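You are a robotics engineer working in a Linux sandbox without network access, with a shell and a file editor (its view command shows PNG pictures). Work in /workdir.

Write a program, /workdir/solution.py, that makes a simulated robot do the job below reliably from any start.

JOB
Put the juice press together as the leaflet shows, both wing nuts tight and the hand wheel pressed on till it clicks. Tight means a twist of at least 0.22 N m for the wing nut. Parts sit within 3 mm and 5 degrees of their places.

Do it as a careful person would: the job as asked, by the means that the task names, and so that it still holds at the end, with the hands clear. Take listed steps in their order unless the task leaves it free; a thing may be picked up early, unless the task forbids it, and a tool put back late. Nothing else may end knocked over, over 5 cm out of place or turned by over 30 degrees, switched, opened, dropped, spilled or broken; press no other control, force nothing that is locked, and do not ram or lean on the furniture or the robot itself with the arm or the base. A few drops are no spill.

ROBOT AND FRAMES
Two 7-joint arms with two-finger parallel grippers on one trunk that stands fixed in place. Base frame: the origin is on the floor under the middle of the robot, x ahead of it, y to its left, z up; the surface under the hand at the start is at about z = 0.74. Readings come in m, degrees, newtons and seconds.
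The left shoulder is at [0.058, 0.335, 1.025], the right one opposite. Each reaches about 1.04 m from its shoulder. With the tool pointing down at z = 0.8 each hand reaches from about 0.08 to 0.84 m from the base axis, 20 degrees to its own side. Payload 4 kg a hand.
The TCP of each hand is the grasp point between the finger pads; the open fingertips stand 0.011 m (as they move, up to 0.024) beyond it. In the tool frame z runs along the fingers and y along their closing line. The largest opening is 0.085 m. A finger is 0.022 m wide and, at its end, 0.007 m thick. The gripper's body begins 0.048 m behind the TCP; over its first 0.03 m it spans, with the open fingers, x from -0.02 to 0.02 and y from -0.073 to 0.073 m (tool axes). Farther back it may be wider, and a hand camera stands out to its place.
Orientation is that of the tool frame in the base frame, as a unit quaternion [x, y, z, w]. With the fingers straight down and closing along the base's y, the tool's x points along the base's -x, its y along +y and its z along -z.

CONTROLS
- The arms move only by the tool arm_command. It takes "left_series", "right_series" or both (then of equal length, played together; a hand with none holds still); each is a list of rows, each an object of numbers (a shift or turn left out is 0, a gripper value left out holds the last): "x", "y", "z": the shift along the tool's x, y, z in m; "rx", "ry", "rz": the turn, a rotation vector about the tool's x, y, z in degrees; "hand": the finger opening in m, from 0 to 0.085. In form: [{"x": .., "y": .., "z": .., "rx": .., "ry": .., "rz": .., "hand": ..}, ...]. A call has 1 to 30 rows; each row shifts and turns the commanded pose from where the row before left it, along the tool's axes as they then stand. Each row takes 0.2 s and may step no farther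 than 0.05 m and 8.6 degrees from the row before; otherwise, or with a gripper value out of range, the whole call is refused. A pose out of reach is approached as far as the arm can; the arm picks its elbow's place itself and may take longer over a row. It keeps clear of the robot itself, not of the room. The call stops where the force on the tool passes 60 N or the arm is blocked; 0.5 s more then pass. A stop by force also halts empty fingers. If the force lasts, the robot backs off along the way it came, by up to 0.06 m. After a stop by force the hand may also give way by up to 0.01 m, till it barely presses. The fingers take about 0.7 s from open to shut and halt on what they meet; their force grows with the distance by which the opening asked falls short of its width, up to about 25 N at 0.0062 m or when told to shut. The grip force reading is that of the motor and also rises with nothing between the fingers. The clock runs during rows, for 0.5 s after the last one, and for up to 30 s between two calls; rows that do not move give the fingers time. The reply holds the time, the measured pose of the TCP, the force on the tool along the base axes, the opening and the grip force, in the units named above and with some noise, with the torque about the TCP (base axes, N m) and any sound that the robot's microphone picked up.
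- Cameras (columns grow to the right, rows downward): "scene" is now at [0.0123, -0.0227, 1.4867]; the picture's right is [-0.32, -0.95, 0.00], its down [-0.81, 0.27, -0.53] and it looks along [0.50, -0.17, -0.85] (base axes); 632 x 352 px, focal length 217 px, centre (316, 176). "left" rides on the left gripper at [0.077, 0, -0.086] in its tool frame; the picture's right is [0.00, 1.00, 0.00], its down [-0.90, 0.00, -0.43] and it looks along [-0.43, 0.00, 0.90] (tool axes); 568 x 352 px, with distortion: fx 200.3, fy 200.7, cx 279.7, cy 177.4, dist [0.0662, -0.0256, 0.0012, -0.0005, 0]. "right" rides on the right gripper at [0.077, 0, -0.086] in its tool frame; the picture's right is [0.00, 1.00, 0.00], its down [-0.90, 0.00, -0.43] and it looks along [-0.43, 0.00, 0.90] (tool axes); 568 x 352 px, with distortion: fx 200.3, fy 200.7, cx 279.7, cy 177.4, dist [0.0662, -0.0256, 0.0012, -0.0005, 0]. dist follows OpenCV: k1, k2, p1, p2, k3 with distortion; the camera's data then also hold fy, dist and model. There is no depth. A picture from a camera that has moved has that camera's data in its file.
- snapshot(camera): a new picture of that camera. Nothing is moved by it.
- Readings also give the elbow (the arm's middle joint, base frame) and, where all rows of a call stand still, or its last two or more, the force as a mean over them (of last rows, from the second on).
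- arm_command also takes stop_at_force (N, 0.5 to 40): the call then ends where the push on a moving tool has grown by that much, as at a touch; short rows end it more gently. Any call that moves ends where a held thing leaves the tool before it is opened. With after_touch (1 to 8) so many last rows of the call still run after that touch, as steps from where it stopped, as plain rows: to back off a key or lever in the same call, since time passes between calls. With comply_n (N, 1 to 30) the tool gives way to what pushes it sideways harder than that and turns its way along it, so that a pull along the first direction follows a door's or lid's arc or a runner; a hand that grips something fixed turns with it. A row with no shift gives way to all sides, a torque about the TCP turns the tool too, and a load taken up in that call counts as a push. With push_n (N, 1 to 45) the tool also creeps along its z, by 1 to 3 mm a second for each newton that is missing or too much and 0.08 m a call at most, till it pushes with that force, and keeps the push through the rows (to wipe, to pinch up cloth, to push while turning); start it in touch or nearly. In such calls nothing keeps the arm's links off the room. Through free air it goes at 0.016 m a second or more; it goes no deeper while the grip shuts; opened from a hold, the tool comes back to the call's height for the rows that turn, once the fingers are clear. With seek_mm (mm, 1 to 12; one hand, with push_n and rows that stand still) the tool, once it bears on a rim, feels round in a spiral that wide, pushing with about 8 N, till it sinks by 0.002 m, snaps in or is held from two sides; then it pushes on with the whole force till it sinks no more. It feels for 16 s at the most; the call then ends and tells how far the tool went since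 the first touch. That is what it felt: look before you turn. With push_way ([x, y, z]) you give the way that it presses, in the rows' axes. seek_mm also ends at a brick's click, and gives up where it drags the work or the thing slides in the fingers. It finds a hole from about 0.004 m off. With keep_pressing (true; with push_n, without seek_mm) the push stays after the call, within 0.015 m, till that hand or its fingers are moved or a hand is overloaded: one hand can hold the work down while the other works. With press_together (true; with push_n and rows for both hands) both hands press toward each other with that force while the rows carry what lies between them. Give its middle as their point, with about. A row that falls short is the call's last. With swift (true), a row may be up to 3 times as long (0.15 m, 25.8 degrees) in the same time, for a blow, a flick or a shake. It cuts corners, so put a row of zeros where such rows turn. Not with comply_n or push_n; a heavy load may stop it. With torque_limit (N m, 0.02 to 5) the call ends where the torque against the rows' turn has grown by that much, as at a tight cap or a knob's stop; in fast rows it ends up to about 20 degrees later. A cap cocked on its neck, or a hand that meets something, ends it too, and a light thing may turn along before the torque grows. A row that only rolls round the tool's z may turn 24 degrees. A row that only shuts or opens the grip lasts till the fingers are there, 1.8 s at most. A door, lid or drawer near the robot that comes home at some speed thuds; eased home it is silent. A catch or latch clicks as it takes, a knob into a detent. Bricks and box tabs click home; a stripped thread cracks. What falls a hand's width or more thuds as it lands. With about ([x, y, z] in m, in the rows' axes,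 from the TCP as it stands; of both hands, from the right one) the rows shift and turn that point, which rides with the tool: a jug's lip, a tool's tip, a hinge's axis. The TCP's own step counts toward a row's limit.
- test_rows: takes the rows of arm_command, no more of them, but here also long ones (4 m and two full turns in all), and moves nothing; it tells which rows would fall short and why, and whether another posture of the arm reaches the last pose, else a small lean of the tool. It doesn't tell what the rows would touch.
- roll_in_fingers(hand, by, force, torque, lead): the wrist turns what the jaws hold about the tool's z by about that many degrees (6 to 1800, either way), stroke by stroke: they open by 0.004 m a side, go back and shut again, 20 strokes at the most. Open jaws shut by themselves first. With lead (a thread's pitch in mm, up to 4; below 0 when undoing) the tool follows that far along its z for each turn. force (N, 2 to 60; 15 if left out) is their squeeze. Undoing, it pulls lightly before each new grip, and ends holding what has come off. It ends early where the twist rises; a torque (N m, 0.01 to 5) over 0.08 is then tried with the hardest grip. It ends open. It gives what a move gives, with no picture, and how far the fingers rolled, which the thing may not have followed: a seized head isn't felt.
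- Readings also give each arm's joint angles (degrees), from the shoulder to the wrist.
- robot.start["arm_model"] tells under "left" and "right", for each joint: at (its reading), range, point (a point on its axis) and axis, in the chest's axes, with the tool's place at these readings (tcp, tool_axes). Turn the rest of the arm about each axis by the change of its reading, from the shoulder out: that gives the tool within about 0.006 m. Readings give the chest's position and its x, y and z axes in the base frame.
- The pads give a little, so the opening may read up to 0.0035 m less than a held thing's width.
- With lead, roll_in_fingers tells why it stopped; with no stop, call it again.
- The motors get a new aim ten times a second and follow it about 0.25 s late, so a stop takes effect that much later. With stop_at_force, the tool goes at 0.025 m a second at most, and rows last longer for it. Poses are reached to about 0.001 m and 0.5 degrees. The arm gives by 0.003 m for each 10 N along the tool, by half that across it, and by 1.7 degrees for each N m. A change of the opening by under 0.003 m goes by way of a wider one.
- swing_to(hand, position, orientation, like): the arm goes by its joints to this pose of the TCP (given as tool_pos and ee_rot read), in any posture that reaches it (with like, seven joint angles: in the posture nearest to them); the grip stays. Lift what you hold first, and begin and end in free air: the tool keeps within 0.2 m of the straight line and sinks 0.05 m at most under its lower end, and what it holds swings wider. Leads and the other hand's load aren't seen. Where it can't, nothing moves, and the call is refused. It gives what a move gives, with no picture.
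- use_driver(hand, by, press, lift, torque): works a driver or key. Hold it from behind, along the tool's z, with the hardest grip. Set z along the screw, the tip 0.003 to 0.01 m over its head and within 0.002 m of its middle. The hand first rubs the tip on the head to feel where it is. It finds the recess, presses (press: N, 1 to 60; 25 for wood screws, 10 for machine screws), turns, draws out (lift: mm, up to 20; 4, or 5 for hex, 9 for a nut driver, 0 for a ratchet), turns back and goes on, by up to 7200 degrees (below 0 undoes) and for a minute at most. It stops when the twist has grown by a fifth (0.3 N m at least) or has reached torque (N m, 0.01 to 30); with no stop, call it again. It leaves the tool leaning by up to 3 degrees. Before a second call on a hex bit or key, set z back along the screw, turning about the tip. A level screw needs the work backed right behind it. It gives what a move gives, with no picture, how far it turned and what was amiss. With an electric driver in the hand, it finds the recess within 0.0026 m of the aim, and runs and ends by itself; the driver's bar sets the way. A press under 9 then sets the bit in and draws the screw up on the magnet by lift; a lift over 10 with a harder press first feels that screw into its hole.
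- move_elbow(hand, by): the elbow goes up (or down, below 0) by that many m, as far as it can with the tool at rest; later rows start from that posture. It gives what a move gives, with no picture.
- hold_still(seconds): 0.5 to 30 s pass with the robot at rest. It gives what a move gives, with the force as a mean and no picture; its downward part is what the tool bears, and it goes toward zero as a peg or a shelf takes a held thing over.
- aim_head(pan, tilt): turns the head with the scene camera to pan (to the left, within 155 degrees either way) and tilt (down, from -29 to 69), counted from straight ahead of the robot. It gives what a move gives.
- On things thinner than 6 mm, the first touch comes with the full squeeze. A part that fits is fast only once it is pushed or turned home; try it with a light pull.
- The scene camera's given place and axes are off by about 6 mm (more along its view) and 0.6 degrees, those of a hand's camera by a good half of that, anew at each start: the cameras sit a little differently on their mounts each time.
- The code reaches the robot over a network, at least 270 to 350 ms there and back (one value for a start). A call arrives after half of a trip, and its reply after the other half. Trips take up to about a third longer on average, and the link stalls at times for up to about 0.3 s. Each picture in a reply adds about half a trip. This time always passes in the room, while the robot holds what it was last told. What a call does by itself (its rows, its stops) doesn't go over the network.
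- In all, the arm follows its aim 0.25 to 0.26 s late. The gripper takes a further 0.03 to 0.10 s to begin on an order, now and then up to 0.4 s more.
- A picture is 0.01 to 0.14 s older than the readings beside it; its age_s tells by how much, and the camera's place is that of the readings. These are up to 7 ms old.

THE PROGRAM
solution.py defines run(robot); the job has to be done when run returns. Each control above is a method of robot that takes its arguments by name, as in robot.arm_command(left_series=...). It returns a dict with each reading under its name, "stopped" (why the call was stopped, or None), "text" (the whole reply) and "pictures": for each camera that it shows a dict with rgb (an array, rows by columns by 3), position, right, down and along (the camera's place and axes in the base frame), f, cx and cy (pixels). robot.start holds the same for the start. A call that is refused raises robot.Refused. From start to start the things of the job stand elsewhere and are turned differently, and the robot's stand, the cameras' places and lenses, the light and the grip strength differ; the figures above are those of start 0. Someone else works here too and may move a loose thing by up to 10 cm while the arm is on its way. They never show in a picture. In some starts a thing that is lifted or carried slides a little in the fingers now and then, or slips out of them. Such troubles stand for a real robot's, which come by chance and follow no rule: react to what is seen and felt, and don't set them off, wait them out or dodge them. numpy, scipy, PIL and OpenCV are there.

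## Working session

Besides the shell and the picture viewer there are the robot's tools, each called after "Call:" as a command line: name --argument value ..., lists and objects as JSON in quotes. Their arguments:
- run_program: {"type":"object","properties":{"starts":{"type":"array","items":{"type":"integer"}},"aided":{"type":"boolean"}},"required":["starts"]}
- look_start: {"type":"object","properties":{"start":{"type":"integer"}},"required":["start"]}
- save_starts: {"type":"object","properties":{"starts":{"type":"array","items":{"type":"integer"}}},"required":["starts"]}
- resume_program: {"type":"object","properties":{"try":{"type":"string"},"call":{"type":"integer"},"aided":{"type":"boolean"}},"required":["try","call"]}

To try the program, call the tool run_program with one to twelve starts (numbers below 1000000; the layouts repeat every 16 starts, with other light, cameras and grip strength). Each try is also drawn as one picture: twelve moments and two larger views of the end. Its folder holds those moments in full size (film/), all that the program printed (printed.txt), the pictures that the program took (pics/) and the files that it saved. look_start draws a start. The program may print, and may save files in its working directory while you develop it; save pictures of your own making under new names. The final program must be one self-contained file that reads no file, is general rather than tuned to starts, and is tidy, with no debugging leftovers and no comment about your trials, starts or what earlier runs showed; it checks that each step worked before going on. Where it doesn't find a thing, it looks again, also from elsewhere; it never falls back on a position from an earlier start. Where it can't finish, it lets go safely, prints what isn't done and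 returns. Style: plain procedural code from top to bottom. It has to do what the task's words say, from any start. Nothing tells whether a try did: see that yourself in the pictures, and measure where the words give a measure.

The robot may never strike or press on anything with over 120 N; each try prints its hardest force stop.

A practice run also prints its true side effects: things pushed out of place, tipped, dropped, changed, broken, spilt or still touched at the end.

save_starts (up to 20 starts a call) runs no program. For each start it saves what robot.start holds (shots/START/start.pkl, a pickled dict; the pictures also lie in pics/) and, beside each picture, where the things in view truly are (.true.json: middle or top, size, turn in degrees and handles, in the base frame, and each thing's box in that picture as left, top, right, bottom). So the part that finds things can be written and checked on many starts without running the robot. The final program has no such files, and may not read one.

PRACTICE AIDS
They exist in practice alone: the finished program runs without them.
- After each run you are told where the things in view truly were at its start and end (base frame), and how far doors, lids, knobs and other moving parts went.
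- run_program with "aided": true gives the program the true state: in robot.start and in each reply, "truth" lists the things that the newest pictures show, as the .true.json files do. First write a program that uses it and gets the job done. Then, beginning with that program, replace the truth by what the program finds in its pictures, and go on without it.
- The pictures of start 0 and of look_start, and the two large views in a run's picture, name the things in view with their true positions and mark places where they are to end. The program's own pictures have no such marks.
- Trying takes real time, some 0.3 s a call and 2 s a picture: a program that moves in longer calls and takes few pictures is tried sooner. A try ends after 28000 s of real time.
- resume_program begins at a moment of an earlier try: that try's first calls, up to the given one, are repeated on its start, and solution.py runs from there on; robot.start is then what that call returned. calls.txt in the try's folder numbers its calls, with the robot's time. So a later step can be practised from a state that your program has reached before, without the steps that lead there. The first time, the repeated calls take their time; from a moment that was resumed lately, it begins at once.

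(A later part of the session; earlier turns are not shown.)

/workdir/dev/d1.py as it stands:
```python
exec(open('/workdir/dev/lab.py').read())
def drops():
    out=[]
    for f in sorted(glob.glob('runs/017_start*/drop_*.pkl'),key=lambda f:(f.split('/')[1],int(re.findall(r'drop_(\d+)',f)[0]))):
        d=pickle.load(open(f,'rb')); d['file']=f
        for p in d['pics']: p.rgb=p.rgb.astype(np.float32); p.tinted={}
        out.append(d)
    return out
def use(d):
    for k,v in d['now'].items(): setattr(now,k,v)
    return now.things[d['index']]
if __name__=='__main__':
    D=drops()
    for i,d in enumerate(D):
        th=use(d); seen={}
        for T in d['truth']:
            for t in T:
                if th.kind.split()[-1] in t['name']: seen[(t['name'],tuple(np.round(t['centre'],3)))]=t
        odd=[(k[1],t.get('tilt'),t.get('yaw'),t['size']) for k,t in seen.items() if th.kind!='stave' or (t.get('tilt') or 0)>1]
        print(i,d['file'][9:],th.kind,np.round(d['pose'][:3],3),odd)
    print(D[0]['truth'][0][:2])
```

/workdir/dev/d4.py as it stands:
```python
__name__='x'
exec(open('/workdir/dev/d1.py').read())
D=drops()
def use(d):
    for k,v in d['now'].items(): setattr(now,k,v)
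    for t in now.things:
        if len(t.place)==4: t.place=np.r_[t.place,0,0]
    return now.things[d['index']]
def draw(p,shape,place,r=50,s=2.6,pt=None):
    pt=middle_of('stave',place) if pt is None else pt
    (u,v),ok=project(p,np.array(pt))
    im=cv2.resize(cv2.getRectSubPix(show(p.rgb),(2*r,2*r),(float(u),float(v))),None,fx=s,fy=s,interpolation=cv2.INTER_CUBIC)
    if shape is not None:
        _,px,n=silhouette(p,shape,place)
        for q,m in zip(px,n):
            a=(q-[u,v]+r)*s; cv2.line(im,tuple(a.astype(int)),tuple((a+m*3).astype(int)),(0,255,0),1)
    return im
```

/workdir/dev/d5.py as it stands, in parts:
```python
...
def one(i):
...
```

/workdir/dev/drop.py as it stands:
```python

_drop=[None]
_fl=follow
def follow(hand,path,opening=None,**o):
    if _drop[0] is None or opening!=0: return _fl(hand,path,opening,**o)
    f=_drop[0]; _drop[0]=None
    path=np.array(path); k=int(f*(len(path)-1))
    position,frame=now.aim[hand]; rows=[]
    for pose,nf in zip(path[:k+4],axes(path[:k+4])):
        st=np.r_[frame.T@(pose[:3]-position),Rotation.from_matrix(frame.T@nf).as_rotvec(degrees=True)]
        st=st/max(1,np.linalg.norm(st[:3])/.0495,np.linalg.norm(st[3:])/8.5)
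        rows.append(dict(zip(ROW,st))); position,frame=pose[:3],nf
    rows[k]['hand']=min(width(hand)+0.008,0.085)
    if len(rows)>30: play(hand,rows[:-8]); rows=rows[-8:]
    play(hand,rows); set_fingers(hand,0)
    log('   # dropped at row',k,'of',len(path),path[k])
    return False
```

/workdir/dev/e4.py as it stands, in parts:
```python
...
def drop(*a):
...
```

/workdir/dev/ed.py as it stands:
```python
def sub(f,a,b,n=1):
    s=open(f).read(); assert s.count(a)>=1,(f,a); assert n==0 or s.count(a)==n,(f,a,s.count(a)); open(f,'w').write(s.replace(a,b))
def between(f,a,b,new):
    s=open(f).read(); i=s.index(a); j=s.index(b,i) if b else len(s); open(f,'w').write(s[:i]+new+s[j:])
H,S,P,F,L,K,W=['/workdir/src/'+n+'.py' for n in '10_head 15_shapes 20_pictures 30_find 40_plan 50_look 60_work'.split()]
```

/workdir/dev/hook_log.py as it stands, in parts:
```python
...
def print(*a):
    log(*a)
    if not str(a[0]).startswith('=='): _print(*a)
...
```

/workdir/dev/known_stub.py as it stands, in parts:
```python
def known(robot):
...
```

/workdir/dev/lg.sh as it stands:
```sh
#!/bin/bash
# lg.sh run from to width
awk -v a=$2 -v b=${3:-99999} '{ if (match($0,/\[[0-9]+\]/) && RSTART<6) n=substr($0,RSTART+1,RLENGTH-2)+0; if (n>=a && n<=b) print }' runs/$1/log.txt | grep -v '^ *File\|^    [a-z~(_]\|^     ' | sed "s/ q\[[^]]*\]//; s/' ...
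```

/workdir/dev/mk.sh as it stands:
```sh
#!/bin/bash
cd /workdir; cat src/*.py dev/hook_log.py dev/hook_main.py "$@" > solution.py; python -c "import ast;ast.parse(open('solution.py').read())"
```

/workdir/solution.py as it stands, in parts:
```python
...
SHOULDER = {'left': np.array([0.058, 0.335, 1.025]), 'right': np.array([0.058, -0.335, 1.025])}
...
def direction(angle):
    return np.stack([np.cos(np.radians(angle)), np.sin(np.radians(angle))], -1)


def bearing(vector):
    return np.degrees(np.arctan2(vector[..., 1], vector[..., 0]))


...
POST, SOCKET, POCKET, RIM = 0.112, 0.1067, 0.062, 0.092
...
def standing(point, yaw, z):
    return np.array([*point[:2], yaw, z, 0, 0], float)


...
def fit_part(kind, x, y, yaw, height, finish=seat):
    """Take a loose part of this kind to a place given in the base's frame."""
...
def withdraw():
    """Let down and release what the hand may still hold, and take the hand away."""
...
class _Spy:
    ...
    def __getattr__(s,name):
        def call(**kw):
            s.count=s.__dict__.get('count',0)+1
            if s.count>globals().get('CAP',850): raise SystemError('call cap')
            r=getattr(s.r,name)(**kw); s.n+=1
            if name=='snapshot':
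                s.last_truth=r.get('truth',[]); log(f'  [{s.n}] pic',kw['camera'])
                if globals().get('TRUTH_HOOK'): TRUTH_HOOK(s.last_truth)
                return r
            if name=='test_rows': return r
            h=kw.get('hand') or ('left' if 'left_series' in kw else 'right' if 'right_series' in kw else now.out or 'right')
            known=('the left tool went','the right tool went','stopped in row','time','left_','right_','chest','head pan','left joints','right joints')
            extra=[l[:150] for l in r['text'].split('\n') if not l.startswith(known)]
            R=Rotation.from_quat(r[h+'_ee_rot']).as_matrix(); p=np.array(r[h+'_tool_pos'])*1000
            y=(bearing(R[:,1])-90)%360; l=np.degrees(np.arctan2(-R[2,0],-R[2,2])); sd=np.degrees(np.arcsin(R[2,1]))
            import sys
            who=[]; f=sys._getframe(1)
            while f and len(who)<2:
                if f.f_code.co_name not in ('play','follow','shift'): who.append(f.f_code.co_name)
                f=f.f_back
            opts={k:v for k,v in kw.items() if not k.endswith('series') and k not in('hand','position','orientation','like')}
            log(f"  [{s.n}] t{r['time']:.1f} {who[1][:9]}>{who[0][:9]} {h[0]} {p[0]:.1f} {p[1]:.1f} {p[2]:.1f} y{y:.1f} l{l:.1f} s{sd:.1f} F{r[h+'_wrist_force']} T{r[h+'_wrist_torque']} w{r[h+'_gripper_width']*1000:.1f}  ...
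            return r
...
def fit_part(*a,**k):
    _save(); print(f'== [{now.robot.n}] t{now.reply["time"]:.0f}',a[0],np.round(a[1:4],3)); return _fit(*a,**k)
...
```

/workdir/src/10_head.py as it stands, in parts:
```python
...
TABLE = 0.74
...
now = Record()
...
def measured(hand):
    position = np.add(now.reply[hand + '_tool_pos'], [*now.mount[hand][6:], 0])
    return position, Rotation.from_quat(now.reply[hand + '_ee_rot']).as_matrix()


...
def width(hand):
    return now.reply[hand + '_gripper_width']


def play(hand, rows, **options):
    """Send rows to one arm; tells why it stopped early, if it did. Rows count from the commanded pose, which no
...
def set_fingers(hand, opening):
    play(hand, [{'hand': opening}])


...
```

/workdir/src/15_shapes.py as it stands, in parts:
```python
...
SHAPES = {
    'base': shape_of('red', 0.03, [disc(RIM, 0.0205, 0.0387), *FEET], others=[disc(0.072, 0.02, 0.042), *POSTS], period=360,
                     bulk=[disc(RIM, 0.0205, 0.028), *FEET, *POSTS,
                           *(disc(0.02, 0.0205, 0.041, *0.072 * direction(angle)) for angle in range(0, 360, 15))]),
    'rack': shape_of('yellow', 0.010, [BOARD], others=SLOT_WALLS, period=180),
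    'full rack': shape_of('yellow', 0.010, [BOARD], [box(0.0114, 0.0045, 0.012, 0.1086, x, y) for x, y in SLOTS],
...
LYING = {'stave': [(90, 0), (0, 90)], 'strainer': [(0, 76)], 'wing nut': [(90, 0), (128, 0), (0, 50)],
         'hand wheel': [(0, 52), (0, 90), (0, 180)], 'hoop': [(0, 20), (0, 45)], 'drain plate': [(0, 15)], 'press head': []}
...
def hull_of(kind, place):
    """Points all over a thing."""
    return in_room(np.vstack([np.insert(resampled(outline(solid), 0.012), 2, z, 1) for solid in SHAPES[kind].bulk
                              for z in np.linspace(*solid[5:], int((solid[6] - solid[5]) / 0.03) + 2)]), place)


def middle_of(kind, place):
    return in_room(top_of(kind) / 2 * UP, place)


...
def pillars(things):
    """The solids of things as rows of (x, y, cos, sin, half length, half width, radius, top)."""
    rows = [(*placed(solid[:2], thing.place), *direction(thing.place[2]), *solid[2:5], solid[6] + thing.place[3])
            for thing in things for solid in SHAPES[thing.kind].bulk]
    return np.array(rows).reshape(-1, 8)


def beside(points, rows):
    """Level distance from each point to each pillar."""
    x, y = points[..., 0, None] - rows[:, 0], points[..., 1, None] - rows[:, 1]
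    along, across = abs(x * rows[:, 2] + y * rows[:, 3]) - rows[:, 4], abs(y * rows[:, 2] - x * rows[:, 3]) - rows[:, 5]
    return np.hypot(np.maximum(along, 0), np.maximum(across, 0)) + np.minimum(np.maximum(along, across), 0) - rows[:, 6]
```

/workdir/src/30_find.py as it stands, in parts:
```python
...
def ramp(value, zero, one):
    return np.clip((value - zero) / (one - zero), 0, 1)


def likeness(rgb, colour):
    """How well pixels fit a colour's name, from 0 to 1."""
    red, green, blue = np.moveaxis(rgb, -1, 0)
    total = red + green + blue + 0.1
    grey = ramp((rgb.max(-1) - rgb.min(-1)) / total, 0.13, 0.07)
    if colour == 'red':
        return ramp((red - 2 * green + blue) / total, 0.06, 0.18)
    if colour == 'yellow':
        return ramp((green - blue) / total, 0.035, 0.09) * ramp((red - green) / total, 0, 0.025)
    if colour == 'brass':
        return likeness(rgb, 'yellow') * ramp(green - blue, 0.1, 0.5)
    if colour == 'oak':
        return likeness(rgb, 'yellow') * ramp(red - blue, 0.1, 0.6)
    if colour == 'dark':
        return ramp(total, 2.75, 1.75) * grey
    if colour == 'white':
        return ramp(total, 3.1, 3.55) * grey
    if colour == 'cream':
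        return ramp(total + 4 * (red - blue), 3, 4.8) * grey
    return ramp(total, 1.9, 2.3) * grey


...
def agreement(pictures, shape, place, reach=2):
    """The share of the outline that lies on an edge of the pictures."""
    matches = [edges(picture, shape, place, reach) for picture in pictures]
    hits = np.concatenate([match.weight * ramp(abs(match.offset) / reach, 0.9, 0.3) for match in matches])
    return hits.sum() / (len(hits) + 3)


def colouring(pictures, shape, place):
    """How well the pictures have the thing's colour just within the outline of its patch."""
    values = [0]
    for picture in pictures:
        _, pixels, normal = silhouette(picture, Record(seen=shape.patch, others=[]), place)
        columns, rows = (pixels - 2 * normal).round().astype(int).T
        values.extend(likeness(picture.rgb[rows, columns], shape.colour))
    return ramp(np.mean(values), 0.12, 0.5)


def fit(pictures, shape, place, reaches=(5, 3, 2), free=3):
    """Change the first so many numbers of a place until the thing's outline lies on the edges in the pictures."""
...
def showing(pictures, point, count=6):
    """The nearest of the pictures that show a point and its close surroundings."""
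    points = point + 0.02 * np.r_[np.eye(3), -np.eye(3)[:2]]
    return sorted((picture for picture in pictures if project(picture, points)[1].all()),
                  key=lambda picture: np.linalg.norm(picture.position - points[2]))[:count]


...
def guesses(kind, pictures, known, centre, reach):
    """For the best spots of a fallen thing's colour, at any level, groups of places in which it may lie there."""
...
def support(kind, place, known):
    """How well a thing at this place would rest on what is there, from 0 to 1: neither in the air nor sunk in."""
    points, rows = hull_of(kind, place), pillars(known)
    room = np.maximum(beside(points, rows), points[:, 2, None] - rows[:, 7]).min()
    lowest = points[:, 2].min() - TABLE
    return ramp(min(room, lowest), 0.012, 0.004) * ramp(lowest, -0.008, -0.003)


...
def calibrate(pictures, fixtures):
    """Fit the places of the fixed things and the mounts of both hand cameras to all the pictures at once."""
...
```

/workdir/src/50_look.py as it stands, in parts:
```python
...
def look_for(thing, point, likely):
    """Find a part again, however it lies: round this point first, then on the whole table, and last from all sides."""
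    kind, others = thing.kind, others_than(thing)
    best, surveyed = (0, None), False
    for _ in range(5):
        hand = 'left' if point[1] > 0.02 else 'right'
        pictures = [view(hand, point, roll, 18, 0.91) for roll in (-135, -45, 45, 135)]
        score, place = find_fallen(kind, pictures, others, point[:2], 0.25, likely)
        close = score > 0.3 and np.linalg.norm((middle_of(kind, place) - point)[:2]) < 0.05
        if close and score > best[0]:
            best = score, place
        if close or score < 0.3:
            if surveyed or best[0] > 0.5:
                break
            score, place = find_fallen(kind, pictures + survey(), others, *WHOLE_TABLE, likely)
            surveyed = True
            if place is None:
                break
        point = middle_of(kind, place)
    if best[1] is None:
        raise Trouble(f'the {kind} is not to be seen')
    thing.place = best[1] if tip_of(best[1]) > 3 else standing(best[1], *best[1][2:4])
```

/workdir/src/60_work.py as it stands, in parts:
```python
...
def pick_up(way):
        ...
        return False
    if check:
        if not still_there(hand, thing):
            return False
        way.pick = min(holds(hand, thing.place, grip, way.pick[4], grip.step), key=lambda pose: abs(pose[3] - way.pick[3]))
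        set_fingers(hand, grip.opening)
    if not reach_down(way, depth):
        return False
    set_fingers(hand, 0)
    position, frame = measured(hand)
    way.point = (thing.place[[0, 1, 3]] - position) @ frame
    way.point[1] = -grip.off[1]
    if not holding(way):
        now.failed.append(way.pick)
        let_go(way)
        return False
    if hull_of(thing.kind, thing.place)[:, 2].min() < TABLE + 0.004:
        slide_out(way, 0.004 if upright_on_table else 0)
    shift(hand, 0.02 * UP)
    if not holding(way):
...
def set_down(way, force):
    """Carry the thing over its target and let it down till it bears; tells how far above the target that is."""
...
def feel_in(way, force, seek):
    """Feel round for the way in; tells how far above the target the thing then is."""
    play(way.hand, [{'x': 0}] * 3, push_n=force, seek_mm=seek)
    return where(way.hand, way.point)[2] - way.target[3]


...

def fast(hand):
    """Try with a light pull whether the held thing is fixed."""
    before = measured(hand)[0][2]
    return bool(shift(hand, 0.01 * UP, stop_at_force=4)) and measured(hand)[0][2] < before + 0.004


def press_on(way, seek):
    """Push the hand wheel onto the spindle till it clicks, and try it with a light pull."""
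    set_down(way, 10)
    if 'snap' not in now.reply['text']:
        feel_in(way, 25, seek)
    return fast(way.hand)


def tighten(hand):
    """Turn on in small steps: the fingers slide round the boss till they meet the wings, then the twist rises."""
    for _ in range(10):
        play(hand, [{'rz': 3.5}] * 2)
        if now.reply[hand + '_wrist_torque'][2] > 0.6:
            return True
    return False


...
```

```bash
cd /workdir; python - <<'E'
exec(open('/workdir/dev/ed.py').read())
sub(F,"ramp(red - blue, 0.1, 0.6)","ramp((red - blue) / total, 0.08, 0.2)")
sub(F,"ramp(np.mean(values), 0.12, 0.5)","ramp(np.mean(values), 0.15, 0.55)")
sub(K,"best[0] > 0.5:","best[0] > 0.6:")
E
cp /tmp/fallen.pkl /tmp/fallen_all.pkl; python dev/d5.py 2 4 13 14 16 23 24 25 26 27 | cut -c1-170; cp /tmp/fallen_all.pkl /tmp/fallen.pkl;  dev/lg.sh 018_start20 206 239 150 | grep -v ' pic \|view>\|go>travel'; echo; T=1 dev/lg.sh 018_start26 266 300 170 | grep -v ' pic \|view>\|go>travel'
```

```text
2 stave score 0.96 (a0.96 c1.00 s1.00) mid [ 0.5622 -0.1654  0.745 ] tip 90.0 low 0.0 t10.1 err [ 0.2 -0.4  0. ] true tip 90
4 stave score 0.76 (a0.89 c1.00 s1.00) mid [ 0.3642 -0.3349  0.7613] tip 107.8 low 0.9 t10.1 err [ 0.2 -0.9  1.3] true tip 74
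13 stave score 0.68 (a0.91 c1.00 s1.00) mid [ 0.8046 -0.1359  0.745 ] tip 90.0 low 0.0 t8.8 err [-0.4  0.1  0. ] true tip 90
14 stave score 0.71 (a0.84 c1.00 s1.00) mid [ 0.5792 -0.0742  0.7574] tip 89.9 low 11.9 t9.8 err [-0.8 -0.2  0.4] true tip 90
16 stave score 0.92 (a0.92 c1.00 s1.00) mid [ 0.5119 -0.055   0.745 ] tip 90.0 low 0.0 t9.7 err [-0.1  0.   0. ] true tip 90
23 stave score 0.81 (a0.81 c1.00 s1.00) mid [ 0.4035 -0.0048  0.752 ] tip 90.0 low 0.0 t9.9 err [0.5 0.2 0. ] true tip 90
24 stave score 0.71 (a0.84 c1.00 s1.00) mid [ 0.443  -0.1392  0.8221] tip 0.7 low 32.0 t10.8 err [ 0.  42.8 36.1] true tip 82
25 stave score 0.68 (a0.68 c1.00 s1.00) mid [0.5638 0.1542 0.745 ] tip 90.0 low 0.0 t10.4 err [-0.2 -0.8  0. ] true tip 90
26 stave score 0.88 (a0.88 c1.00 s1.00) mid [ 0.4966 -0.0124  0.745 ] tip 90.0 low 0.0 t11.3 err [ 0.6 -0.4  0. ] true tip 90
27 stave score 0.52 (a0.52 c1.00 s1.00) mid [ 0.5218 -0.1793  0.835 ] tip 0.0 low 45.0 t9.0 err [  19.8 -309.3   71. ] true tip 90
 [206] t499.1 pick_up>set_finge r 532.4 141.7 851.1 y278.5 l-0.1 s0.1 F[-0.4,0.0,-0.4] w10.1 
 [207] t500.4 move_part>pick_up r 532.1 141.8 871.0 y278.5 l-0.1 s0.2 F[0.7,0.4,-0.9] w10.1 
look_for stave [208] t504 [ 0.52 -0.1828 0.76 ]
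 # find_fallen ('stave', 0.72, array([ 0.4329, -0.0819, 109.2444, 0.7448, 90. , 0. ]), array([ 0.4801, -0.0654, 0.7448]))
 # find_fallen ('stave', 0.7, array([ 0.4312, -0.0832, 109.5219, 0.7448, 90. , 0. ]), array([ 0.4783, -0.0665, 0.7448]))
 # found [ 0.4312 -0.0832 109.5219 0.7448 90. 0. ]
 # plan stave left cost 6.45 span 0.024 from [ 0.4312 -0.0832 109.5219 0.7448 90. 0. ] to None pick [ 0.4523 -0.0757 0.7676 199.5219 -30. ] put 60.000
 [229] t571.8 pick_up>reach_dow l 449.4 -75.8 781.4 y199.3 l-29.6 s-0.1 F[0.2,0.1,-0.2] w35.5 {sf: 5} 
 [230] t572.8 lower>centre l 452.2 -76.3 781.6 y199.3 l-29.6 s-0.1 F[-0.5,-0.3,-0.1] w35.5 {sf: 5} 
 [231] t574.4 g>lower l 451.7 -75.2 766.8 y199.3 l-29.6 s-0.1 F[-0.4,-0.5,0.0] w35.5 {sf: 4} 
 # lower gap -0.8 off [-0.1 0.5]
 [232] t575.8 pick_up>set_finge l 451.8 -75.2 768.2 y199.3 l-29.6 s-0.1 F[0.1,-0.1,0.9] w23.9 
 [233] t577.0 move_part>pick_up l 451.6 -74.8 787.9 y199.3 l-29.6 s-0.0 F[-0.8,1.5,0.3] w23.9 
 [236] t586.4 lower>centre l 430.3 -61.9 837.4 y30.0 l60.1 s0.0 F[-0.1,-0.5,-0.6] w23.9 {sf: 5} 
 [237] t588.4 g>lower l 429.9 -62.8 819.2 y30.0 l60.1 s0.0 F[0.2,-0.1,0.2] w23.9 {sf: 3} row 1: TOUCH 
 # lower gap 1.7 off [ 0.2 -1.4]
 [238] t589.8 let_go>set_finge l 429.7 -62.4 819.2 y30.0 l60.1 s0.0 F[-0.6,-0.6,-0.1] w34.8 
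 [239] t591.0 put_aside>let_go l 429.7 -61.8 875.1 y30.0 l60.0 s0.1 F[0.2,0.0,-0.7] w34.8 
look_for stave [239] t591 [ 0.4502 -0.0514 0.7917]

 [266] t600.7 g>lower r 480.0 -28.7 765.4 y188.7 l0.1 s-0.1 F[0.7,-0.6,0.4] T[0.01,0.03,0.01] w32.5 {sf: 4} 
 # lower gap -0.4 off [-0.2 -0.3]
 [267] t602.1 pick_up>set_finge r 480.0 -28.7 765.4 y188.7 l0.1 s-0.2 F[0.4,0.4,0.6] T[-0.03,0.02,0.01] w18.6 
 [268] t603.2 move_part>pick_up r 479.8 -28.8 785.8 y188.7 l0.1 s-0.1 F[0.5,0.7,-0.1] T[-0.03,-0.02,0.02] w18.6 
look_for wing nut [269] t606 [ 0.4968 -0.0817 0.76 ]
 # find_fallen ('wing nut', 0.87, array([ 0.535 , 0.0296, 15.6088, 0.74 , 0. , 0. ]), array([0.535 , 0.0296, 0.7495]))
 # find_fallen ('wing nut', 0.76, array([ 0.5348, 0.0293, 16.4493, 0.74 , 0. , 0. ]), array([0.5348, 0.0293, 0.7495]))
 # found [ 0.5348 0.0293 16.4493 0.74 0. 0. ]
 # plan wing nut right cost 0.42 span 0.0185 from [ 0.5348 0.0293 16.4493 0.74 0. 0. ] to [ 0.5697 -0.3212 -0.0555 0.932 0. 0. ] pick [ 0.5348 0.0293 0.7658 196.4493 0. ]
 # find ('wing nut', 0.77, array([ 0.5348, 0.0292, 15.4627, 0.74 , 0. , 0. ]))
 [290] t681.5 pick_up>set_finge r 533.2 30.2 825.1 y196.4 l0.2 s-0.0 F[0.0,-0.6,0.6] T[-0.03,-0.08,-0.02] w32.1 
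 [291] t683.9 pick_up>reach_dow r 533.8 29.9 788.3 y195.5 l0.4 s0.1 F[-0.4,-0.5,-0.2] T[0.0,-0.03,0.02] w32.1 {sf: 5} 
 [292] t685.6 g>lower r 533.3 29.0 765.1 y195.5 l0.3 s-0.0 F[-0.1,-0.1,-0.1] T[0.02,0.01,0.04] w32.1 {sf: 4} 
 # lower gap -0.7 off [-0.8 -0.1]
 [293] t686.9 pick_up>set_finge r 533.7 29.2 765.8 y195.5 l0.2 s-0.0 F[-0.8,-0.1,-0.5] T[0.0,-0.02,-0.02] w18.9 
 [294] t688.0 move_part>pick_up r 533.3 29.4 785.4 y195.5 l0.1 s-0.0 F[0.5,0.4,-1.9] T[0.0,0.02,0.0] w18.9 
 [296] t695.0 lower>centre r 569.0 -321.1 966.6 y331.7 l0.3 s0.2 F[0.5,0.4,0.4] T[0.0,0.0,0.02] w18.9 {sf: 5} 
 [297] t696.5 g>lower r 570.0 -322.2 961.3 y331.7 l0.3 s0.2 F[2.5,-0.3,0.2] T[-0.01,-0.02,0.02] w18.9 {sf: 4} row 1: TOUCH 
 # lower gap 3.5 off [ 0.8 -0.7]
 [298] t698.9 <genexpr>>screw_on r 569.9 -322.2 961.0 y271.6 l0.0 s0.2 F[1.3,-1.0,3.7] T[-0.02,0.06,0.01] w18.9 {'push_n': 4, tl: 0.2} 
 [299] t701.3 <genexpr>>screw_on r 569.8 -322.2 960.8 y211.7 l-0.3 s0.1 F[1.4,-1.5,3.0] T[-0.02,0.03,0.03] w18.9 {'push_n': 4, tl: 0.2} 
 [300] t703.7 <genexpr>>screw_on r 569.7 -321.9 960.4 y151.7 l-0.2 s-0.3 F[1.5,-2.0,2.8] T[-0.07,-0.07,0.04] w18.9 {'push_n': 4, tl: 0.2} 
```

```bash
cd /workdir; grep '^==' runs/018_start26/log.txt | cut -c1-30 | tr '\n' ';'; echo; T=1 dev/lg.sh 018_start26 345 375 150 | grep -v ' pic \|view>' | tail -22;  T=1 dev/lg.sh 018_start26 418 437 170 | grep -v ' pic \|view>'; grep -h 'feel_in gap' runs/018_start{17,20,25,26}/log.txt | wc -l
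```

```text
== [51] t115 drain plate [0 0 ;== [63] t148 strainer [-0.107 ;== [77] t179 stave [ 0.    -0.;== [90] t208 stave [  0.      ;== [100] t228 stave [ 0.031 -0;== [111] t250 stave [ -0.031  ;== [123] t279 stave [ 0.054 -0;== [133] t302 stave [ -0.054  ;== [143] t325 stave [ 0.062  0;== [153] t348 stave [ -0.062  ;== [165] t379 stave [  0.054  ;== [179] t414 stave [ -0.054  ;== [192] t445 stave [  0.031  ;== [217] t502 stave [ -0.031  ;== [231] t535 hoop [0 0 0];== [247] t567 press head [ 0  ;== [261] t591 wing nut [ 0.   ;== [354] t829 wing nut [0.    ;== [422] t984 hand wheel [0 0 ;
 # find ('wing nut', 0.76, array([ 0.7035, -0.5677, 129.9552, 0.74 , 0. , 0. ]))
 [357] t834.6 pick_up>set_finge r 699.0 -567.4 826.0 y129.3 l0.1 s-0.2 F[-0.6,0.6,-0.3] T[-0.05,0.01,-0.02] w31.7 
 [358] t836.9 pick_up>reach_dow r 700.1 -569.0 788.9 y129.3 l0.1 s-0.2 F[0.1,0.4,-0.4] T[0.02,-0.01,-0.03] w31.7 {sf: 5} 
 [359] t838.0 lower>centre r 703.1 -567.8 789.7 y129.3 l-0.1 s-0.2 F[-0.9,0.0,0.2] T[0.01,-0.02,0.0] w31.7 {sf: 5} 
 [360] t839.8 g>lower r 702.2 -568.1 765.8 y129.3 l0.1 s-0.2 F[1.0,0.8,-0.4] T[-0.01,-0.03,0.02] w31.7 {sf: 4} 
 # lower gap -0.0 off [-0.5 -0.3]
 [361] t841.1 pick_up>set_finge r 702.3 -568.1 766.3 y129.3 l0.1 s-0.2 F[-0.2,-0.1,-0.1] T[-0.03,0.0,0.0] w18.9 
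 [362] t842.3 move_part>pick_up r 703.3 -567.6 786.1 y129.3 l0.1 s-0.2 F[-0.1,-0.4,0.0] T[0.02,0.0,0.03] w18.9 
 [363] t849.2 go>travel r 590.9 -169.8 999.2 y319.8 l-0.1 s-0.0 F[0.5,-0.2,-0.5] T[0.0,0.05,-0.03] w18.9 
 [364] t851.4 go>travel r 570.4 -96.8 978.9 y354.8 l-0.2 s-0.2 F[-0.7,0.1,-0.2] T[-0.04,-0.01,0.03] w18.9 
 [365] t852.8 lower>centre r 568.7 -97.2 967.3 y354.8 l-0.2 s-0.2 F[1.0,-0.5,0.4] T[-0.02,0.04,0.01] w18.9 {sf: 5} 
 [366] t853.8 lower>centre r 569.6 -97.8 967.4 y354.7 l-0.1 s-0.2 F[-0.4,-0.7,-0.8] T[0.03,-0.01,-0.02] w18.9 {sf: 5} 
 [367] t855.2 g>lower r 570.2 -98.0 961.3 y354.8 l-0.1 s-0.2 F[0.0,-0.4,1.3] T[0.04,0.02,-0.01] w18.9 {sf: 4} row 1: TOUCH 
 # lower gap 3.0 off [ 0.8 -0.8]
 [368] t857.7 <genexpr>>screw_on r 570.0 -98.2 961.1 y294.7 l0.2 s-0.0 F[1.5,-1.3,2.6] T[-0.03,-0.03,0.05] w18.9 {'push_n': 4, tl: 0.2} 
 [369] t860.1 <genexpr>>screw_on r 569.8 -98.1 960.8 y234.7 l0.3 s-0.0 F[-0.8,-1.9,4.3] T[-0.02,0.01,0.05] w18.9 {'push_n': 4, tl: 0.2} 
 [370] t862.5 <genexpr>>screw_on r 569.7 -98.0 960.6 y174.7 l-0.0 s0.1 F[-0.8,-0.8,4.2] T[-0.07,0.04,0.02] w18.9 {'push_n': 4, tl: 0.2} 
 [371] t865.0 <genexpr>>screw_on r 569.8 -97.9 960.4 y114.7 l0.1 s-0.1 F[0.3,-1.2,3.1] T[-0.04,0.08,0.08] w18.9 {'push_n': 4, tl: 0.2} 
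 [372] t866.3 screw_on>fast r 569.8 -97.9 960.4 y114.7 l0.1 s-0.1 F[-0.1,-0.3,-1.1] T[-0.03,-0.02,-0.08] w18.9 {sf: 4} row 1: TOUCH 
 [373] t870.4 <genexpr>>screw_on r 570.0 -97.7 958.8 y295.0 l0.1 s0.1 F[0.3,0.4,-0.8] T[0.02,0.06,0.0] w52.1 
 [374] t871.4 <genexpr>>screw_on r 568.8 -97.2 961.5 y294.7 l0.1 s0.1 F[-0.6,0.1,1.2] T[0.04,-0.02,-0.04] w52.1 
 [375] t872.9 screw_on>set_finge r 569.6 -96.7 961.3 y294.8 l-0.4 s-0.1 F[0.9,1.9,-0.4] T[-0.01,-0.08,-0.04] w19.0 
 [418] t979.1 screw_on>tighten r 571.3 -98.0 956.2 y174.0 l-0.5 s-0.5 F[-3.6,0.7,0.4] T[0.03,-0.03,0.42] w19.3 
 [419] t980.3 screw_on>tighten r 570.9 -97.8 956.2 y167.5 l-0.3 s-0.4 F[-3.4,-0.2,2.3] T[-0.03,0.02,0.5] w20.0 
 [420] t981.6 screw_on>tighten r 570.8 -97.8 956.1 y160.7 l-0.3 s-0.4 F[-4.0,-0.2,3.4] T[0.0,-0.1,0.65] w20.0 
 [421] t982.9 let_go>set_finge r 572.2 -98.8 955.3 y159.3 l-0.3 s-0.8 F[0.0,0.2,0.5] T[0.01,0.01,0.0] w32.2 
 [422] t983.9 move_part>let_go r 572.8 -99.3 986.3 y159.3 l-0.3 s-0.8 F[-0.5,0.5,-0.1] T[-0.03,0.0,0.0] w32.2 
== [422] t984 hand wheel [0 0 0]
 # plan hand wheel right cost 0.03 span 0.0516 from [ 0.4799 -0.5848 60.131 0.74 0. 0. ] to [ 0.5699 -0.2092 -0.0555 0.945 0. 0. ] pick [ 0.4799 -0.5848 0.7696 120.131 0.
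 [423] t989.1 go>travel r 473.2 -583.5 827.5 y119.5 l0.3 s0.0 F[-1.1,-0.3,-0.2] T[-0.01,-0.02,0.01] w84.9 
 # find ('hand wheel', 0.7, array([ 0.4794, -0.5865, -0.7411, 0.74 , 0. , 0. ]))
 [425] t990.9 pick_up>set_finge r 473.3 -583.1 828.0 y119.5 l0.3 s-0.1 F[0.4,0.1,-0.3] T[-0.02,0.01,-0.01] w66.0 
 [426] t993.3 pick_up>reach_dow r 474.5 -585.2 790.9 y118.5 l0.3 s0.0 F[0.9,-0.3,0.0] T[-0.01,-0.01,0.04] w66.0 {sf: 5} 
 [427] t994.3 lower>centre r 478.6 -586.5 792.1 y118.5 l0.3 s0.0 F[0.4,-0.1,0.0] T[0.02,-0.02,-0.01] w66.0 {sf: 5} 
 [428] t996.1 g>lower r 477.9 -586.3 770.2 y118.5 l0.3 s0.0 F[-0.5,-0.3,-0.1] T[0.01,-0.02,-0.03] w66.0 {sf: 4} 
 # lower gap 0.6 off [-0.8 0.3]
 [429] t998.0 pick_up>set_finge r 478.2 -586.2 771.0 y118.5 l0.3 s0.0 F[-0.7,0.7,1.1] T[0.04,-0.03,0.03] w51.1 
 [430] t999.1 move_part>pick_up r 478.4 -587.0 790.5 y118.5 l0.3 s0.0 F[0.3,0.5,-0.4] T[0.01,0.01,-0.02] w51.1 
 [431] t1004.0 go>travel r 567.5 -209.0 1003.0 y194.9 l-0.3 s-0.3 F[-0.1,-0.3,-0.3] T[0.01,0.0,0.0] w51.1 
 [432] t1005.3 lower>centre r 568.9 -210.1 992.6 y194.8 l-0.2 s-0.3 F[-0.2,0.9,-0.1] T[0.02,0.02,0.0] w51.1 {sf: 5} 
 [433] t1007.6 g>lower r 567.7 -209.5 975.9 y194.8 l-0.2 s0.0 F[-1.0,0.7,1.1] T[-0.06,-0.02,-0.04] w51.1 {sf: 10} row 1: TOUCH ['heard: snap']
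 # lower gap -0.1 off [-0.6 -0.1]
 [434] t1008.9 press_on>fast r 567.9 -209.5 977.1 y194.8 l-0.2 s-0.1 F[-0.2,0.0,1.2] T[0.0,0.01,-0.01] w51.1 {sf: 4} row 1: TOUCH ['heard: pop']
 [435] t1010.1 let_go>set_finge r 568.1 -209.6 975.6 y194.9 l-0.2 s-0.1 F[0.0,0.1,0.1] T[-0.01,0.0,0.01] w65.5 
 [436] t1011.2 move_part>let_go r 568.9 -209.8 1005.7 y194.9 l-0.2 s-0.1 F[-0.3,-0.3,-0.7] T[0.01,-0.02,0.0] w65.5 
The press is put together.
 [437] t1015.3 go>travel r 298.7 -549.8 1121.2 y149.7 l0.1 s0.0 F[0.3,-0.4,0.3] T[0.0,0.0,0.0] w85.2 
16
```

```bash
cd /workdir; grep -h "pop\|snap'" runs/*/log.txt | cut -c1-130,170-330 | sed 's/T\[[^]]*\]//' | head -20; grep -h -B1 -A3 "press_on>fast" runs/015*/log.txt | cut -c1-110; grep -n 'pop' runs/018_start26/calls.txt | cut -c1-300
```

```text
  [443] t976.0 g>lower r 568.8 -258.8 975.6 y194.9 l-0.0 s-0.3 F[-1.2,-1.4,-0.3]  w52.1 q[4,31,-6,78,3,71,5] {'s snap']
  [4728] t6380.9 g>lower r 471.9 -158.3 973.8 y209.8 l-0.1 s0.0 F[2.7,1.3,-1.9]  w51.5 q[19,22,-6,92,2,65,5] {': snap']
  [7952] t9960.1 g>lower r 570.9 -258.9 974.8 y195.3 l-0.2 s0.5 F[2.0,1.9,-2.6]  w51.4 q[6,31,-4,78,2,71,6] {': snap']
  [433] t1007.6 g>lower r 567.7 -209.5 975.9 y194.8 l-0.2 s0.0 F[-1.0,0.7,1.1]  w51.1 q[26,32,22,77,-12,73,11]eard: snap']
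  [434] t1008.9 press_on>fast r 567.9 -209.5 977.1 y194.8 l-0.2 s-0.1 F[-0.2,0.0,1.2]  w51.1 q[26,32,22,77,-12,73['heard: pop']
   # lower gap 0.3 off [-1.3 -0.1]
  [444] t977.3 press_on>fast r 568.8 -258.8 975.5 y195.1 l0.1 s-0.4 F[-2.4,0.0,-1.8] T[0.04,0.05,0.02] w52.1 q
  [445] t978.5 let_go>set_finge r 570.2 -258.5 975.1 y194.9 l-0.0 s-0.3 F[0.1,-0.3,-0.3] T[-0.01,-0.01,0.03] w
  [446] t979.6 fit_part>let_go r 570.6 -258.7 1003.6 y194.9 l-0.0 s-0.3 F[0.5,-0.5,-0.4] T[0.02,-0.01,0.0] w65
  [447] t983.2 run>go r 298.7 -549.3 1121.3 y149.7 l-0.2 s0.2 F[0.7,-0.5,0.4] T[0.02,-0.01,0.04] w85.2 q[-26,1
--
   # lower gap 0.9 off [1.5 1.2]
  [4729] t6382.1 press_on>fast r 471.8 -158.3 973.7 y209.8 l-0.1 s0.1 F[2.1,1.5,0.3] T[-0.03,-0.04,-0.01] w51.
  [4730] t6383.4 let_go>set_finge r 470.7 -159.2 973.8 y209.8 l-0.2 s0.1 F[0.6,-0.2,-1.1] T[-0.01,-0.03,-0.03]
  [4731] t6384.7 fit_part>let_go r 470.7 -158.8 1003.0 y209.8 l-0.2 s0.1 F[-0.1,0.1,-0.1] T[-0.03,0.03,-0.02] 
  [4732] t6388.8 run>go r 299.8 -552.3 1120.3 y150.1 l0.3 s-0.2 F[0.4,-1.0,-0.2] T[0.0,0.0,0.0] w85.0 q[-18,1,
--
   # lower gap 0.7 off [-0.1  1. ]
  [7953] t9961.2 press_on>fast r 570.9 -258.9 974.8 y195.2 l-0.2 s0.4 F[1.2,1.7,-1.1] T[0.02,-0.02,-0.01] w51.
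  [7954] t9962.5 let_go>set_finge r 570.6 -260.8 974.8 y195.2 l-0.2 s0.3 F[-0.1,0.4,-0.8] T[0.03,0.0,-0.01] w6
  [7955] t9963.4 fit_part>let_go r 571.1 -259.2 1003.6 y195.3 l-0.2 s0.1 F[-0.2,-1.2,-0.1] T[0.02,0.0,-0.01] w
  [7956] t9967.0 run>go r 301.4 -554.2 1120.3 y150.3 l0.4 s-0.1 F[-0.1,0.4,0.2] T[-0.02,-0.01,0.0] w84.9 q[-26
```

View /workdir/runs/018_start26/film.png

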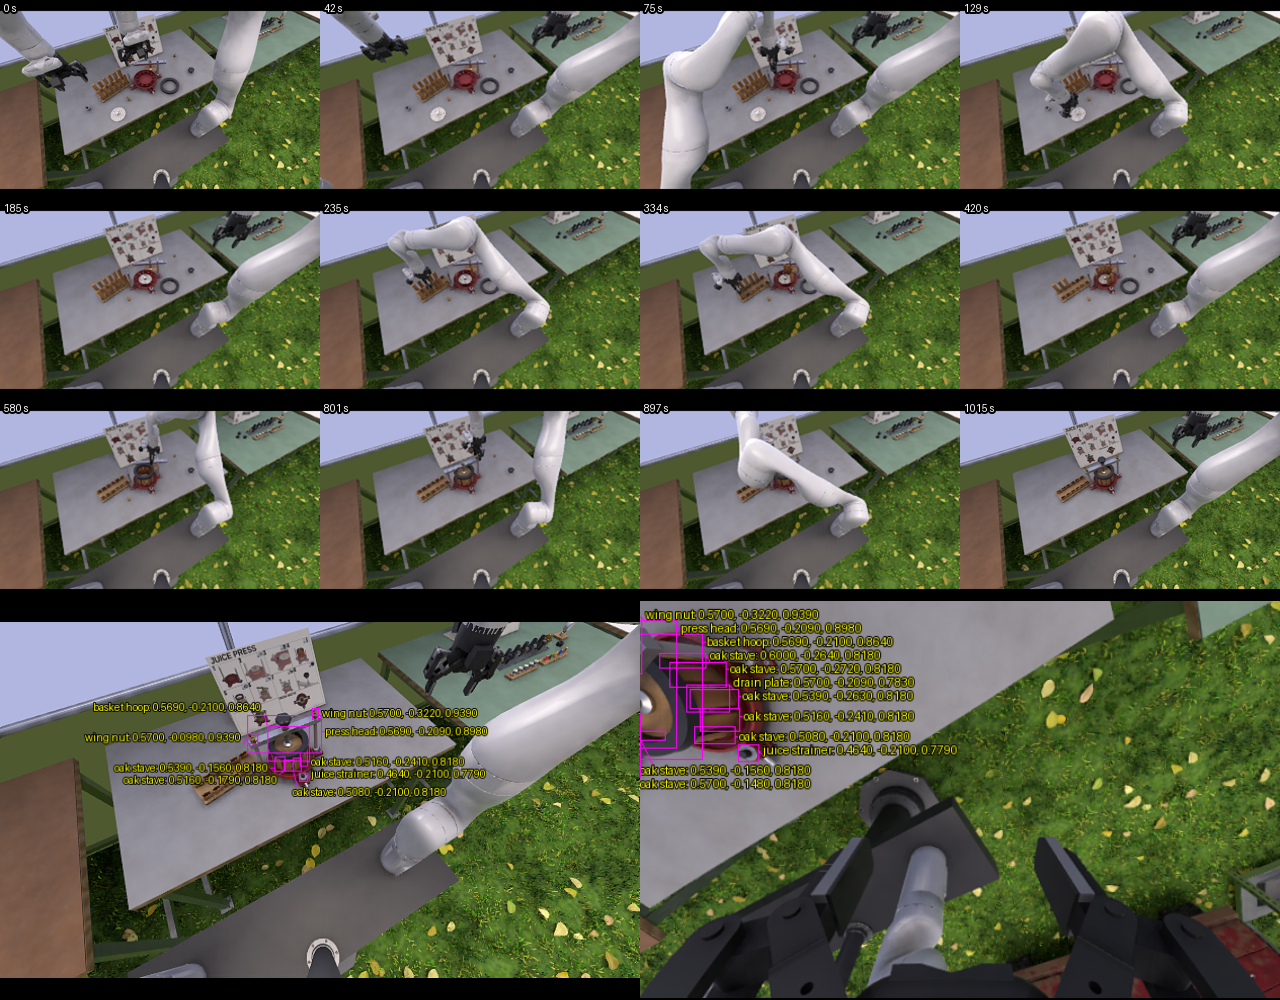

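```bash
cd /workdir; cat > /tmp/e.py <<'E'
exec(open('/workdir/dev/ed.py').read())
between(W,"def fast(","def tighten(",'''def press_on(way, seek):
    """Push the hand wheel onto the spindle till it clicks."""
    set_down(way, 10)
    if 'snap' not in now.reply['text']:
        feel_in(way, 25, seek)
    return 'snap' in now.reply['text'] and 'pop' not in now.reply['text']


def fast(hand):
    """Try with a light pull whether the held thing is fixed."""
    before = measured(hand)[0][2]
    return bool(play(hand, [{'z': -0.0015}] * 6, stop_at_force=8)) and measured(hand)[0][2] < before + 0.005


''')
sub(W,"""        set_fingers(hand, 0)
        count =""","""        set_fingers(hand, 0)
        if width(hand) < 0.002:
            raise Lost
        count =""")
E
python /tmp/e.py; cat > /tmp/t.py <<'E'
exec(open('/workdir/dev/d4.py').read())
for i in (24,27):
    d=D[i]; th=use(d); print(i,d['file'],d['pose'],[t.place[:4].round(3).tolist() for t in now.things if t.kind=='stave' and t.fitted and t.place[0]<1.5], [t.place[:2].round(3).tolist() for t in now.things if t.kind=='base'])
    print([(t['centre'],t.get('tilt')) for t in d['truth'][0] if 'stave' in t['name'] and t['centre'][1]<-0.1] if isinstance(d['truth'][0],list) else d['truth'][0].keys())
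E
python /tmp/t.py
```

```text
24 runs/017_start2/drop_110.pkl [  0.4368  -0.2128   0.9851 149.9823  -0.2213] [[0.47, -0.222, 0.011, 0.768], [0.501, -0.214, 30.011, 0.768]] [[0.47, -0.16]]
[([0.501, -0.213, 0.818], 0), ([0.443, -0.139, 0.824], 0), ([0.47, -0.22, 0.818], 3)]
27 runs/017_start2/drop_208.pkl [ 0.4644  0.0004  1.0541 70.7823 -0.0664] [[0.408, -0.16, 270.011, 0.768], [0.47, -0.222, 0.011, 0.768], [0.524, -0.191, 60.011, 0.768], [0.501, -0.214, 30.011, 0.768], [0.416, -0.191, -59.989, 0.768]] [[0.47, -0.16]]
[([0.416, -0.19, 0.818], 0), ([0.501, -0.213, 0.818], 0), ([0.443, -0.182, 0.786], 82), ([0.524, -0.19, 0.818], 0), ([0.47, -0.222, 0.818], 0), ([0.409, -0.159, 0.818], 0)]
```

```bash
cd /workdir; cat > /tmp/e.py <<'E'
exec(open('/workdir/dev/ed.py').read())
between(F,"def support(","def calibrate(",'''def support(kind, place, known):
    """How well a thing would rest here, from 0 to 1: not in the air, not sunk in, not in the place of its like."""
    if any(np.linalg.norm((middle_of(kind, thing.place) - middle_of(kind, place)) * [1, 1, 0.3]) < 0.015
           for thing in known if thing.kind == kind):
        return 0
    points, rows = hull_of(kind, place), pillars(known)
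    room = np.maximum(beside(points, rows), points[:, 2, None] - rows[:, 7]).min()
    lowest = points[:, 2].min() - TABLE
    return ramp(min(room, lowest), 0.012, 0.004) * ramp(lowest, -0.008, -0.003)


def find_fallen(kind, pictures, known, centre, reach, likely):
    """Like find, for a thing that may lie any way and on top of others, or stand at one of some likely places."""
    shape = SHAPES.get('fallen ' + kind, SHAPES[kind])
    rough = []
    for places in [*([place] for place in likely), *guesses(kind, pictures, known, centre, reach)]:
        near = showing(pictures, middle_of(kind, places[0]))
        if len(near) > 1:
            for place in sorted(places, key=lambda place: -agreement(near[:3], shape, place, 5))[:2]:
                place = fit(near[:4], shape, place, (7, 4))
                rough.append((agreement(near, shape, place, 3) * (0.3 + colouring(near, shape, place)), place))
    best, tried = (0, None), []
    for _, start in sorted(rough, key=lambda one: -one[0]):
        middle = middle_of(kind, start)
        if len(tried) == 24 or sum(np.linalg.norm(other - middle) < 0.025 for other in tried) > 5:
            continue
        tried.append(middle)
        near = showing(pictures, middle)
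        ways = [(0.85, fit(near, shape, start, (7, 5, 3, 2), 6)), (1, fit(near, shape, start, (4, 2)))]
        for trust, place in ways if tuple(start[4:]) in [(0, 0), *LYING[kind]] else ways[:1]:
            seen = showing(pictures, middle_of(kind, place))
            if seen:
                score = (trust * ramp(len(seen), -1, 3) * agreement(seen, shape, place) * colouring(seen, shape, place)
                         * support(kind, place, known))
                best = max(best, (score, place), key=lambda one: one[0])
    return best


''')
E
python /tmp/e.py; time python dev/d5.py | cut -c1-170
```

```text
0 drain plate score 0.99 (a0.99 c1.00 s1.00) mid [ 0.4692 -0.2624  0.785 ] tip 0.0 low 30.0 t3.7 err [ 0.2 -0.4  2. ] true tip 0
1 strainer score 0.54 (a0.54 c1.00 s1.00) mid [ 0.4758 -0.0061  0.7548] tip 76.0 low 0.0 t6.8 err [10.8 -3.1 -2.2] true tip 180
2 stave score 0.96 (a0.96 c1.00 s1.00) mid [ 0.5622 -0.1654  0.745 ] tip 90.0 low 0.0 t10.9 err [ 0.2 -0.4  0. ] true tip 90
3 stave score 0.48 (a0.48 c1.00 s1.00) mid [ 0.6225 -0.0521  0.802 ] tip 0.0 low 12.0 t10.9 err [ 0.5 -0.1  0. ] true tip 4
4 stave score 0.76 (a0.89 c1.00 s1.00) mid [ 0.3642 -0.3349  0.7613] tip 107.8 low 0.9 t10.1 err [ 0.2 -0.9  1.3] true tip 74
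5 stave score 0.76 (a0.89 c1.00 s1.00) mid [ 0.3638 -0.3352  0.7596] tip 105.4 low 1.0 t8.9 err [-234.2  -91.2   14.6] true tip 90
6 hoop score 0.26 (a0.30 c1.00 s1.00) mid [ 0.5067 -0.2422  0.8322] tip 36.0 low 42.0 t9.1 err [3.7 4.8 0.2] true tip 44
7 hand wheel score 0.92 (a0.92 c1.00 s1.00) mid [ 0.403  -0.4883  0.753 ] tip 180.0 low 0.0 t20.9
8 wing nut score 0.44 (a0.44 c1.00 s1.00) mid [ 0.4642 -0.1691  0.7792] tip 90.0 low 30.0 t12.5
9 press head score 0.81 (a0.81 c1.00 s1.00) mid [ 0.5826 -0.4842  0.798 ] tip 0.0 low 0.0 t5.8 err [ 0.6 -0.2  0. ] true tip 0
10 drain plate score 0.99 (a0.99 c1.00 s1.00) mid [0.4383 0.0929 0.755 ] tip 0.0 low 0.0 t3.5 err [0.3 0.9 0. ] true tip 0
11 strainer score 0.65 (a0.65 c1.00 s1.00) mid [0.4735 0.0199 0.7548] tip 76.0 low 0.0 t7.4 err [-0.5 -1.1  0.8] true tip 76
12 stave score 0.45 (a0.45 c1.00 s1.00) mid [ 0.5829 -0.0676  0.757 ] tip 90.0 low 12.0 t10.8
13 stave score 0.68 (a0.91 c1.00 s1.00) mid [ 0.8046 -0.1359  0.745 ] tip 90.0 low 0.0 t11.2 err [-0.4  0.1  0. ] true tip 90
14 stave score 0.71 (a0.84 c1.00 s1.00) mid [ 0.5792 -0.0742  0.7574] tip 89.9 low 11.9 t11.5 err [-0.8 -0.2  0.4] true tip 90
15 stave score 0.72 (a0.97 c1.00 s0.88) mid [ 0.8048 -0.136   0.7456] tip 90.9 low -3.6 t11.2
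16 stave score 0.92 (a0.92 c1.00 s1.00) mid [ 0.5119 -0.055   0.745 ] tip 90.0 low 0.0 t10.1 err [-0.1  0.   0. ] true tip 90
17 hoop score 0.98 (a0.98 c1.00 s1.00) mid [ 0.5274 -0.4872  0.7489] tip 0.0 low 0.0 t8.8 err [-0.6  0.8 -0.1] true tip 0
18 hand wheel score 0.79 (a0.93 c1.00 s1.00) mid [ 0.3731 -0.5451  0.7581] tip 52.3 low -1.8 t19.0
19 wing nut score 0.89 (a0.89 c1.00 s1.00) mid [ 0.6336 -0.3838  0.7495] tip 0.0 low 0.0 t8.6
20 wing nut score 0.84 (a0.84 c1.00 s1.00) mid [ 0.6839 -0.0245  0.7492] tip 90.0 low 0.0 t9.9
21 press head score 0.80 (a0.80 c1.00 s1.00) mid [ 0.6499 -0.4528  0.798 ] tip 0.0 low 0.0 t5.1 err [-0.1  0.2  0. ] true tip 0
22 strainer score 0.73 (a0.73 c1.00 s1.00) mid [0.4362 0.03   0.7548] tip 76.0 low 0.0 t5.1 err [-0.8 -1.   0.8] true tip 76
23 stave score 0.81 (a0.81 c1.00 s1.00) mid [ 0.4035 -0.0048  0.752 ] tip 90.0 low 0.0 t9.7 err [0.5 0.2 0. ] true tip 90
24 stave score 0.71 (a0.84 c1.00 s1.00) mid [ 0.443  -0.1392  0.8221] tip 0.7 low 32.0 t10.2 err [ 0.  42.8 36.1] true tip 82
25 stave score 0.68 (a0.68 c1.00 s1.00) mid [0.5638 0.1542 0.745 ] tip 90.0 low 0.0 t9.7 err [-0.2 -0.8  0. ] true tip 90
26 stave score 0.88 (a0.88 c1.00 s1.00) mid [ 0.4966 -0.0124  0.745 ] tip 90.0 low 0.0 t10.8 err [ 0.6 -0.4  0. ] true tip 90
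27 stave score 0.81 (a0.96 c1.00 s1.00) mid [ 0.4956 -0.012   0.7455] tip 90.9 low -0.9 t8.9 err [  -6.4 -142.   -18.5] true tip 90
28 hoop score 0.21 (a0.21 c1.00 s1.00) mid [ 0.493  -0.1743  0.7939] tip 0.0 low 45.0 t8.9 err [ 20.  -28.3 -48.1] true tip 47
29 hand wheel score 0.95 (a0.95 c1.00 s1.00) mid [ 0.4113 -0.3615  0.753 ] tip 0.0 low 0.0 t17.8
30 wing nut score 0.73 (a0.73 c1.00 s1.00) mid [ 0.2527 -0.2344  0.7492] tip 90.0 low 0.0 t8.2
31 press head score 0.83 (a0.83 c1.00 s1.00) mid [ 0.5187 -0.4122  0.798 ] tip 0.0 low 0.0 t2.4 err [-0.3 -0.2  0. ] true tip 0
real	2m35.844s
user	5m7.231s
sys	0m1.068s
```

```bash
cd /workdir; cat > dev/e5.py <<'E'

CAP=650
def quick_nut(way,seek):
    way.put[3]=bearing(way.put[:2]-SHOULDER[way.hand][:2])+330
    set_down(way,4)
    for _ in range(4): play(way.hand,[{'rz':15}]*4,push_n=4,torque_limit=0.2)
    return fast(way.hand)
def attempt(drop,*a):
    if now.reply['time']>TMAX: return
    _drop[0]=rng.uniform(0.3,1) if drop else None
    n=[t for t in now.things if t.kind==a[0] and not t.fitted]
    try: fit_part(*a)
    except (Trouble,now.robot.Refused) as e:
        print('TROUBLE',e); t=_last[0]; t.fitted=True; t.place=standing([2,2],0,0); withdraw()
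_last=[None]
_mp=move_part
def move_part(way,finish): _last[0]=way.thing; return _mp(way,finish)
def _run(robot):
    global rng,TMAX
    k=known(robot); rng=np.random.default_rng(k+SEED); TMAX=900
    if k in (0,13,11):
        attempt(0,'drain plate',0,0,0,0.028)
        for what,angle in zip({0:'ffdfdfdfdfdd',13:'dffdfdfdfdfd',11:'fffffdfdfdfd'}[k],(-90, 90, -60, -120, -30, -150, 0, 180, 30, 150, 60, 120)):
            attempt(what=='d','stave', *POCKET * direction(angle), angle + 90, 0.028)
        attempt(1,'hoop', 0, 0, 0, 0.115)
    else:
        attempt(1,'drain plate',0,0,0,0.028)
        attempt(1,'strainer', -SOCKET, 0, 0, 0.022)
        attempt(1,'press head', 0, 0, 90, 0.100)
        attempt(1,'wing nut', 0, -POST, 0, 0.192, quick_nut)
        attempt(1,'wing nut', 0, POST, 0, 0.192, quick_nut)
        attempt(1,'hand wheel', 0, 0, 0, 0.205, press_on)
    withdraw()
SEED=200
E
python - <<'E'
exec(open('/workdir/dev/ed.py').read())
sub('/workdir/dev/drop.py',"    if _drop[0] is None or opening!=0:","    import sys\n    if _drop[0] is None or opening!=0 or sys._getframe(1).f_locals.get('way') is None:")
E
dev/mk.sh dev/known_stub.py dev/drop.py dev/e5.py; python -c "
import solution"
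```

```text
(no output)
```

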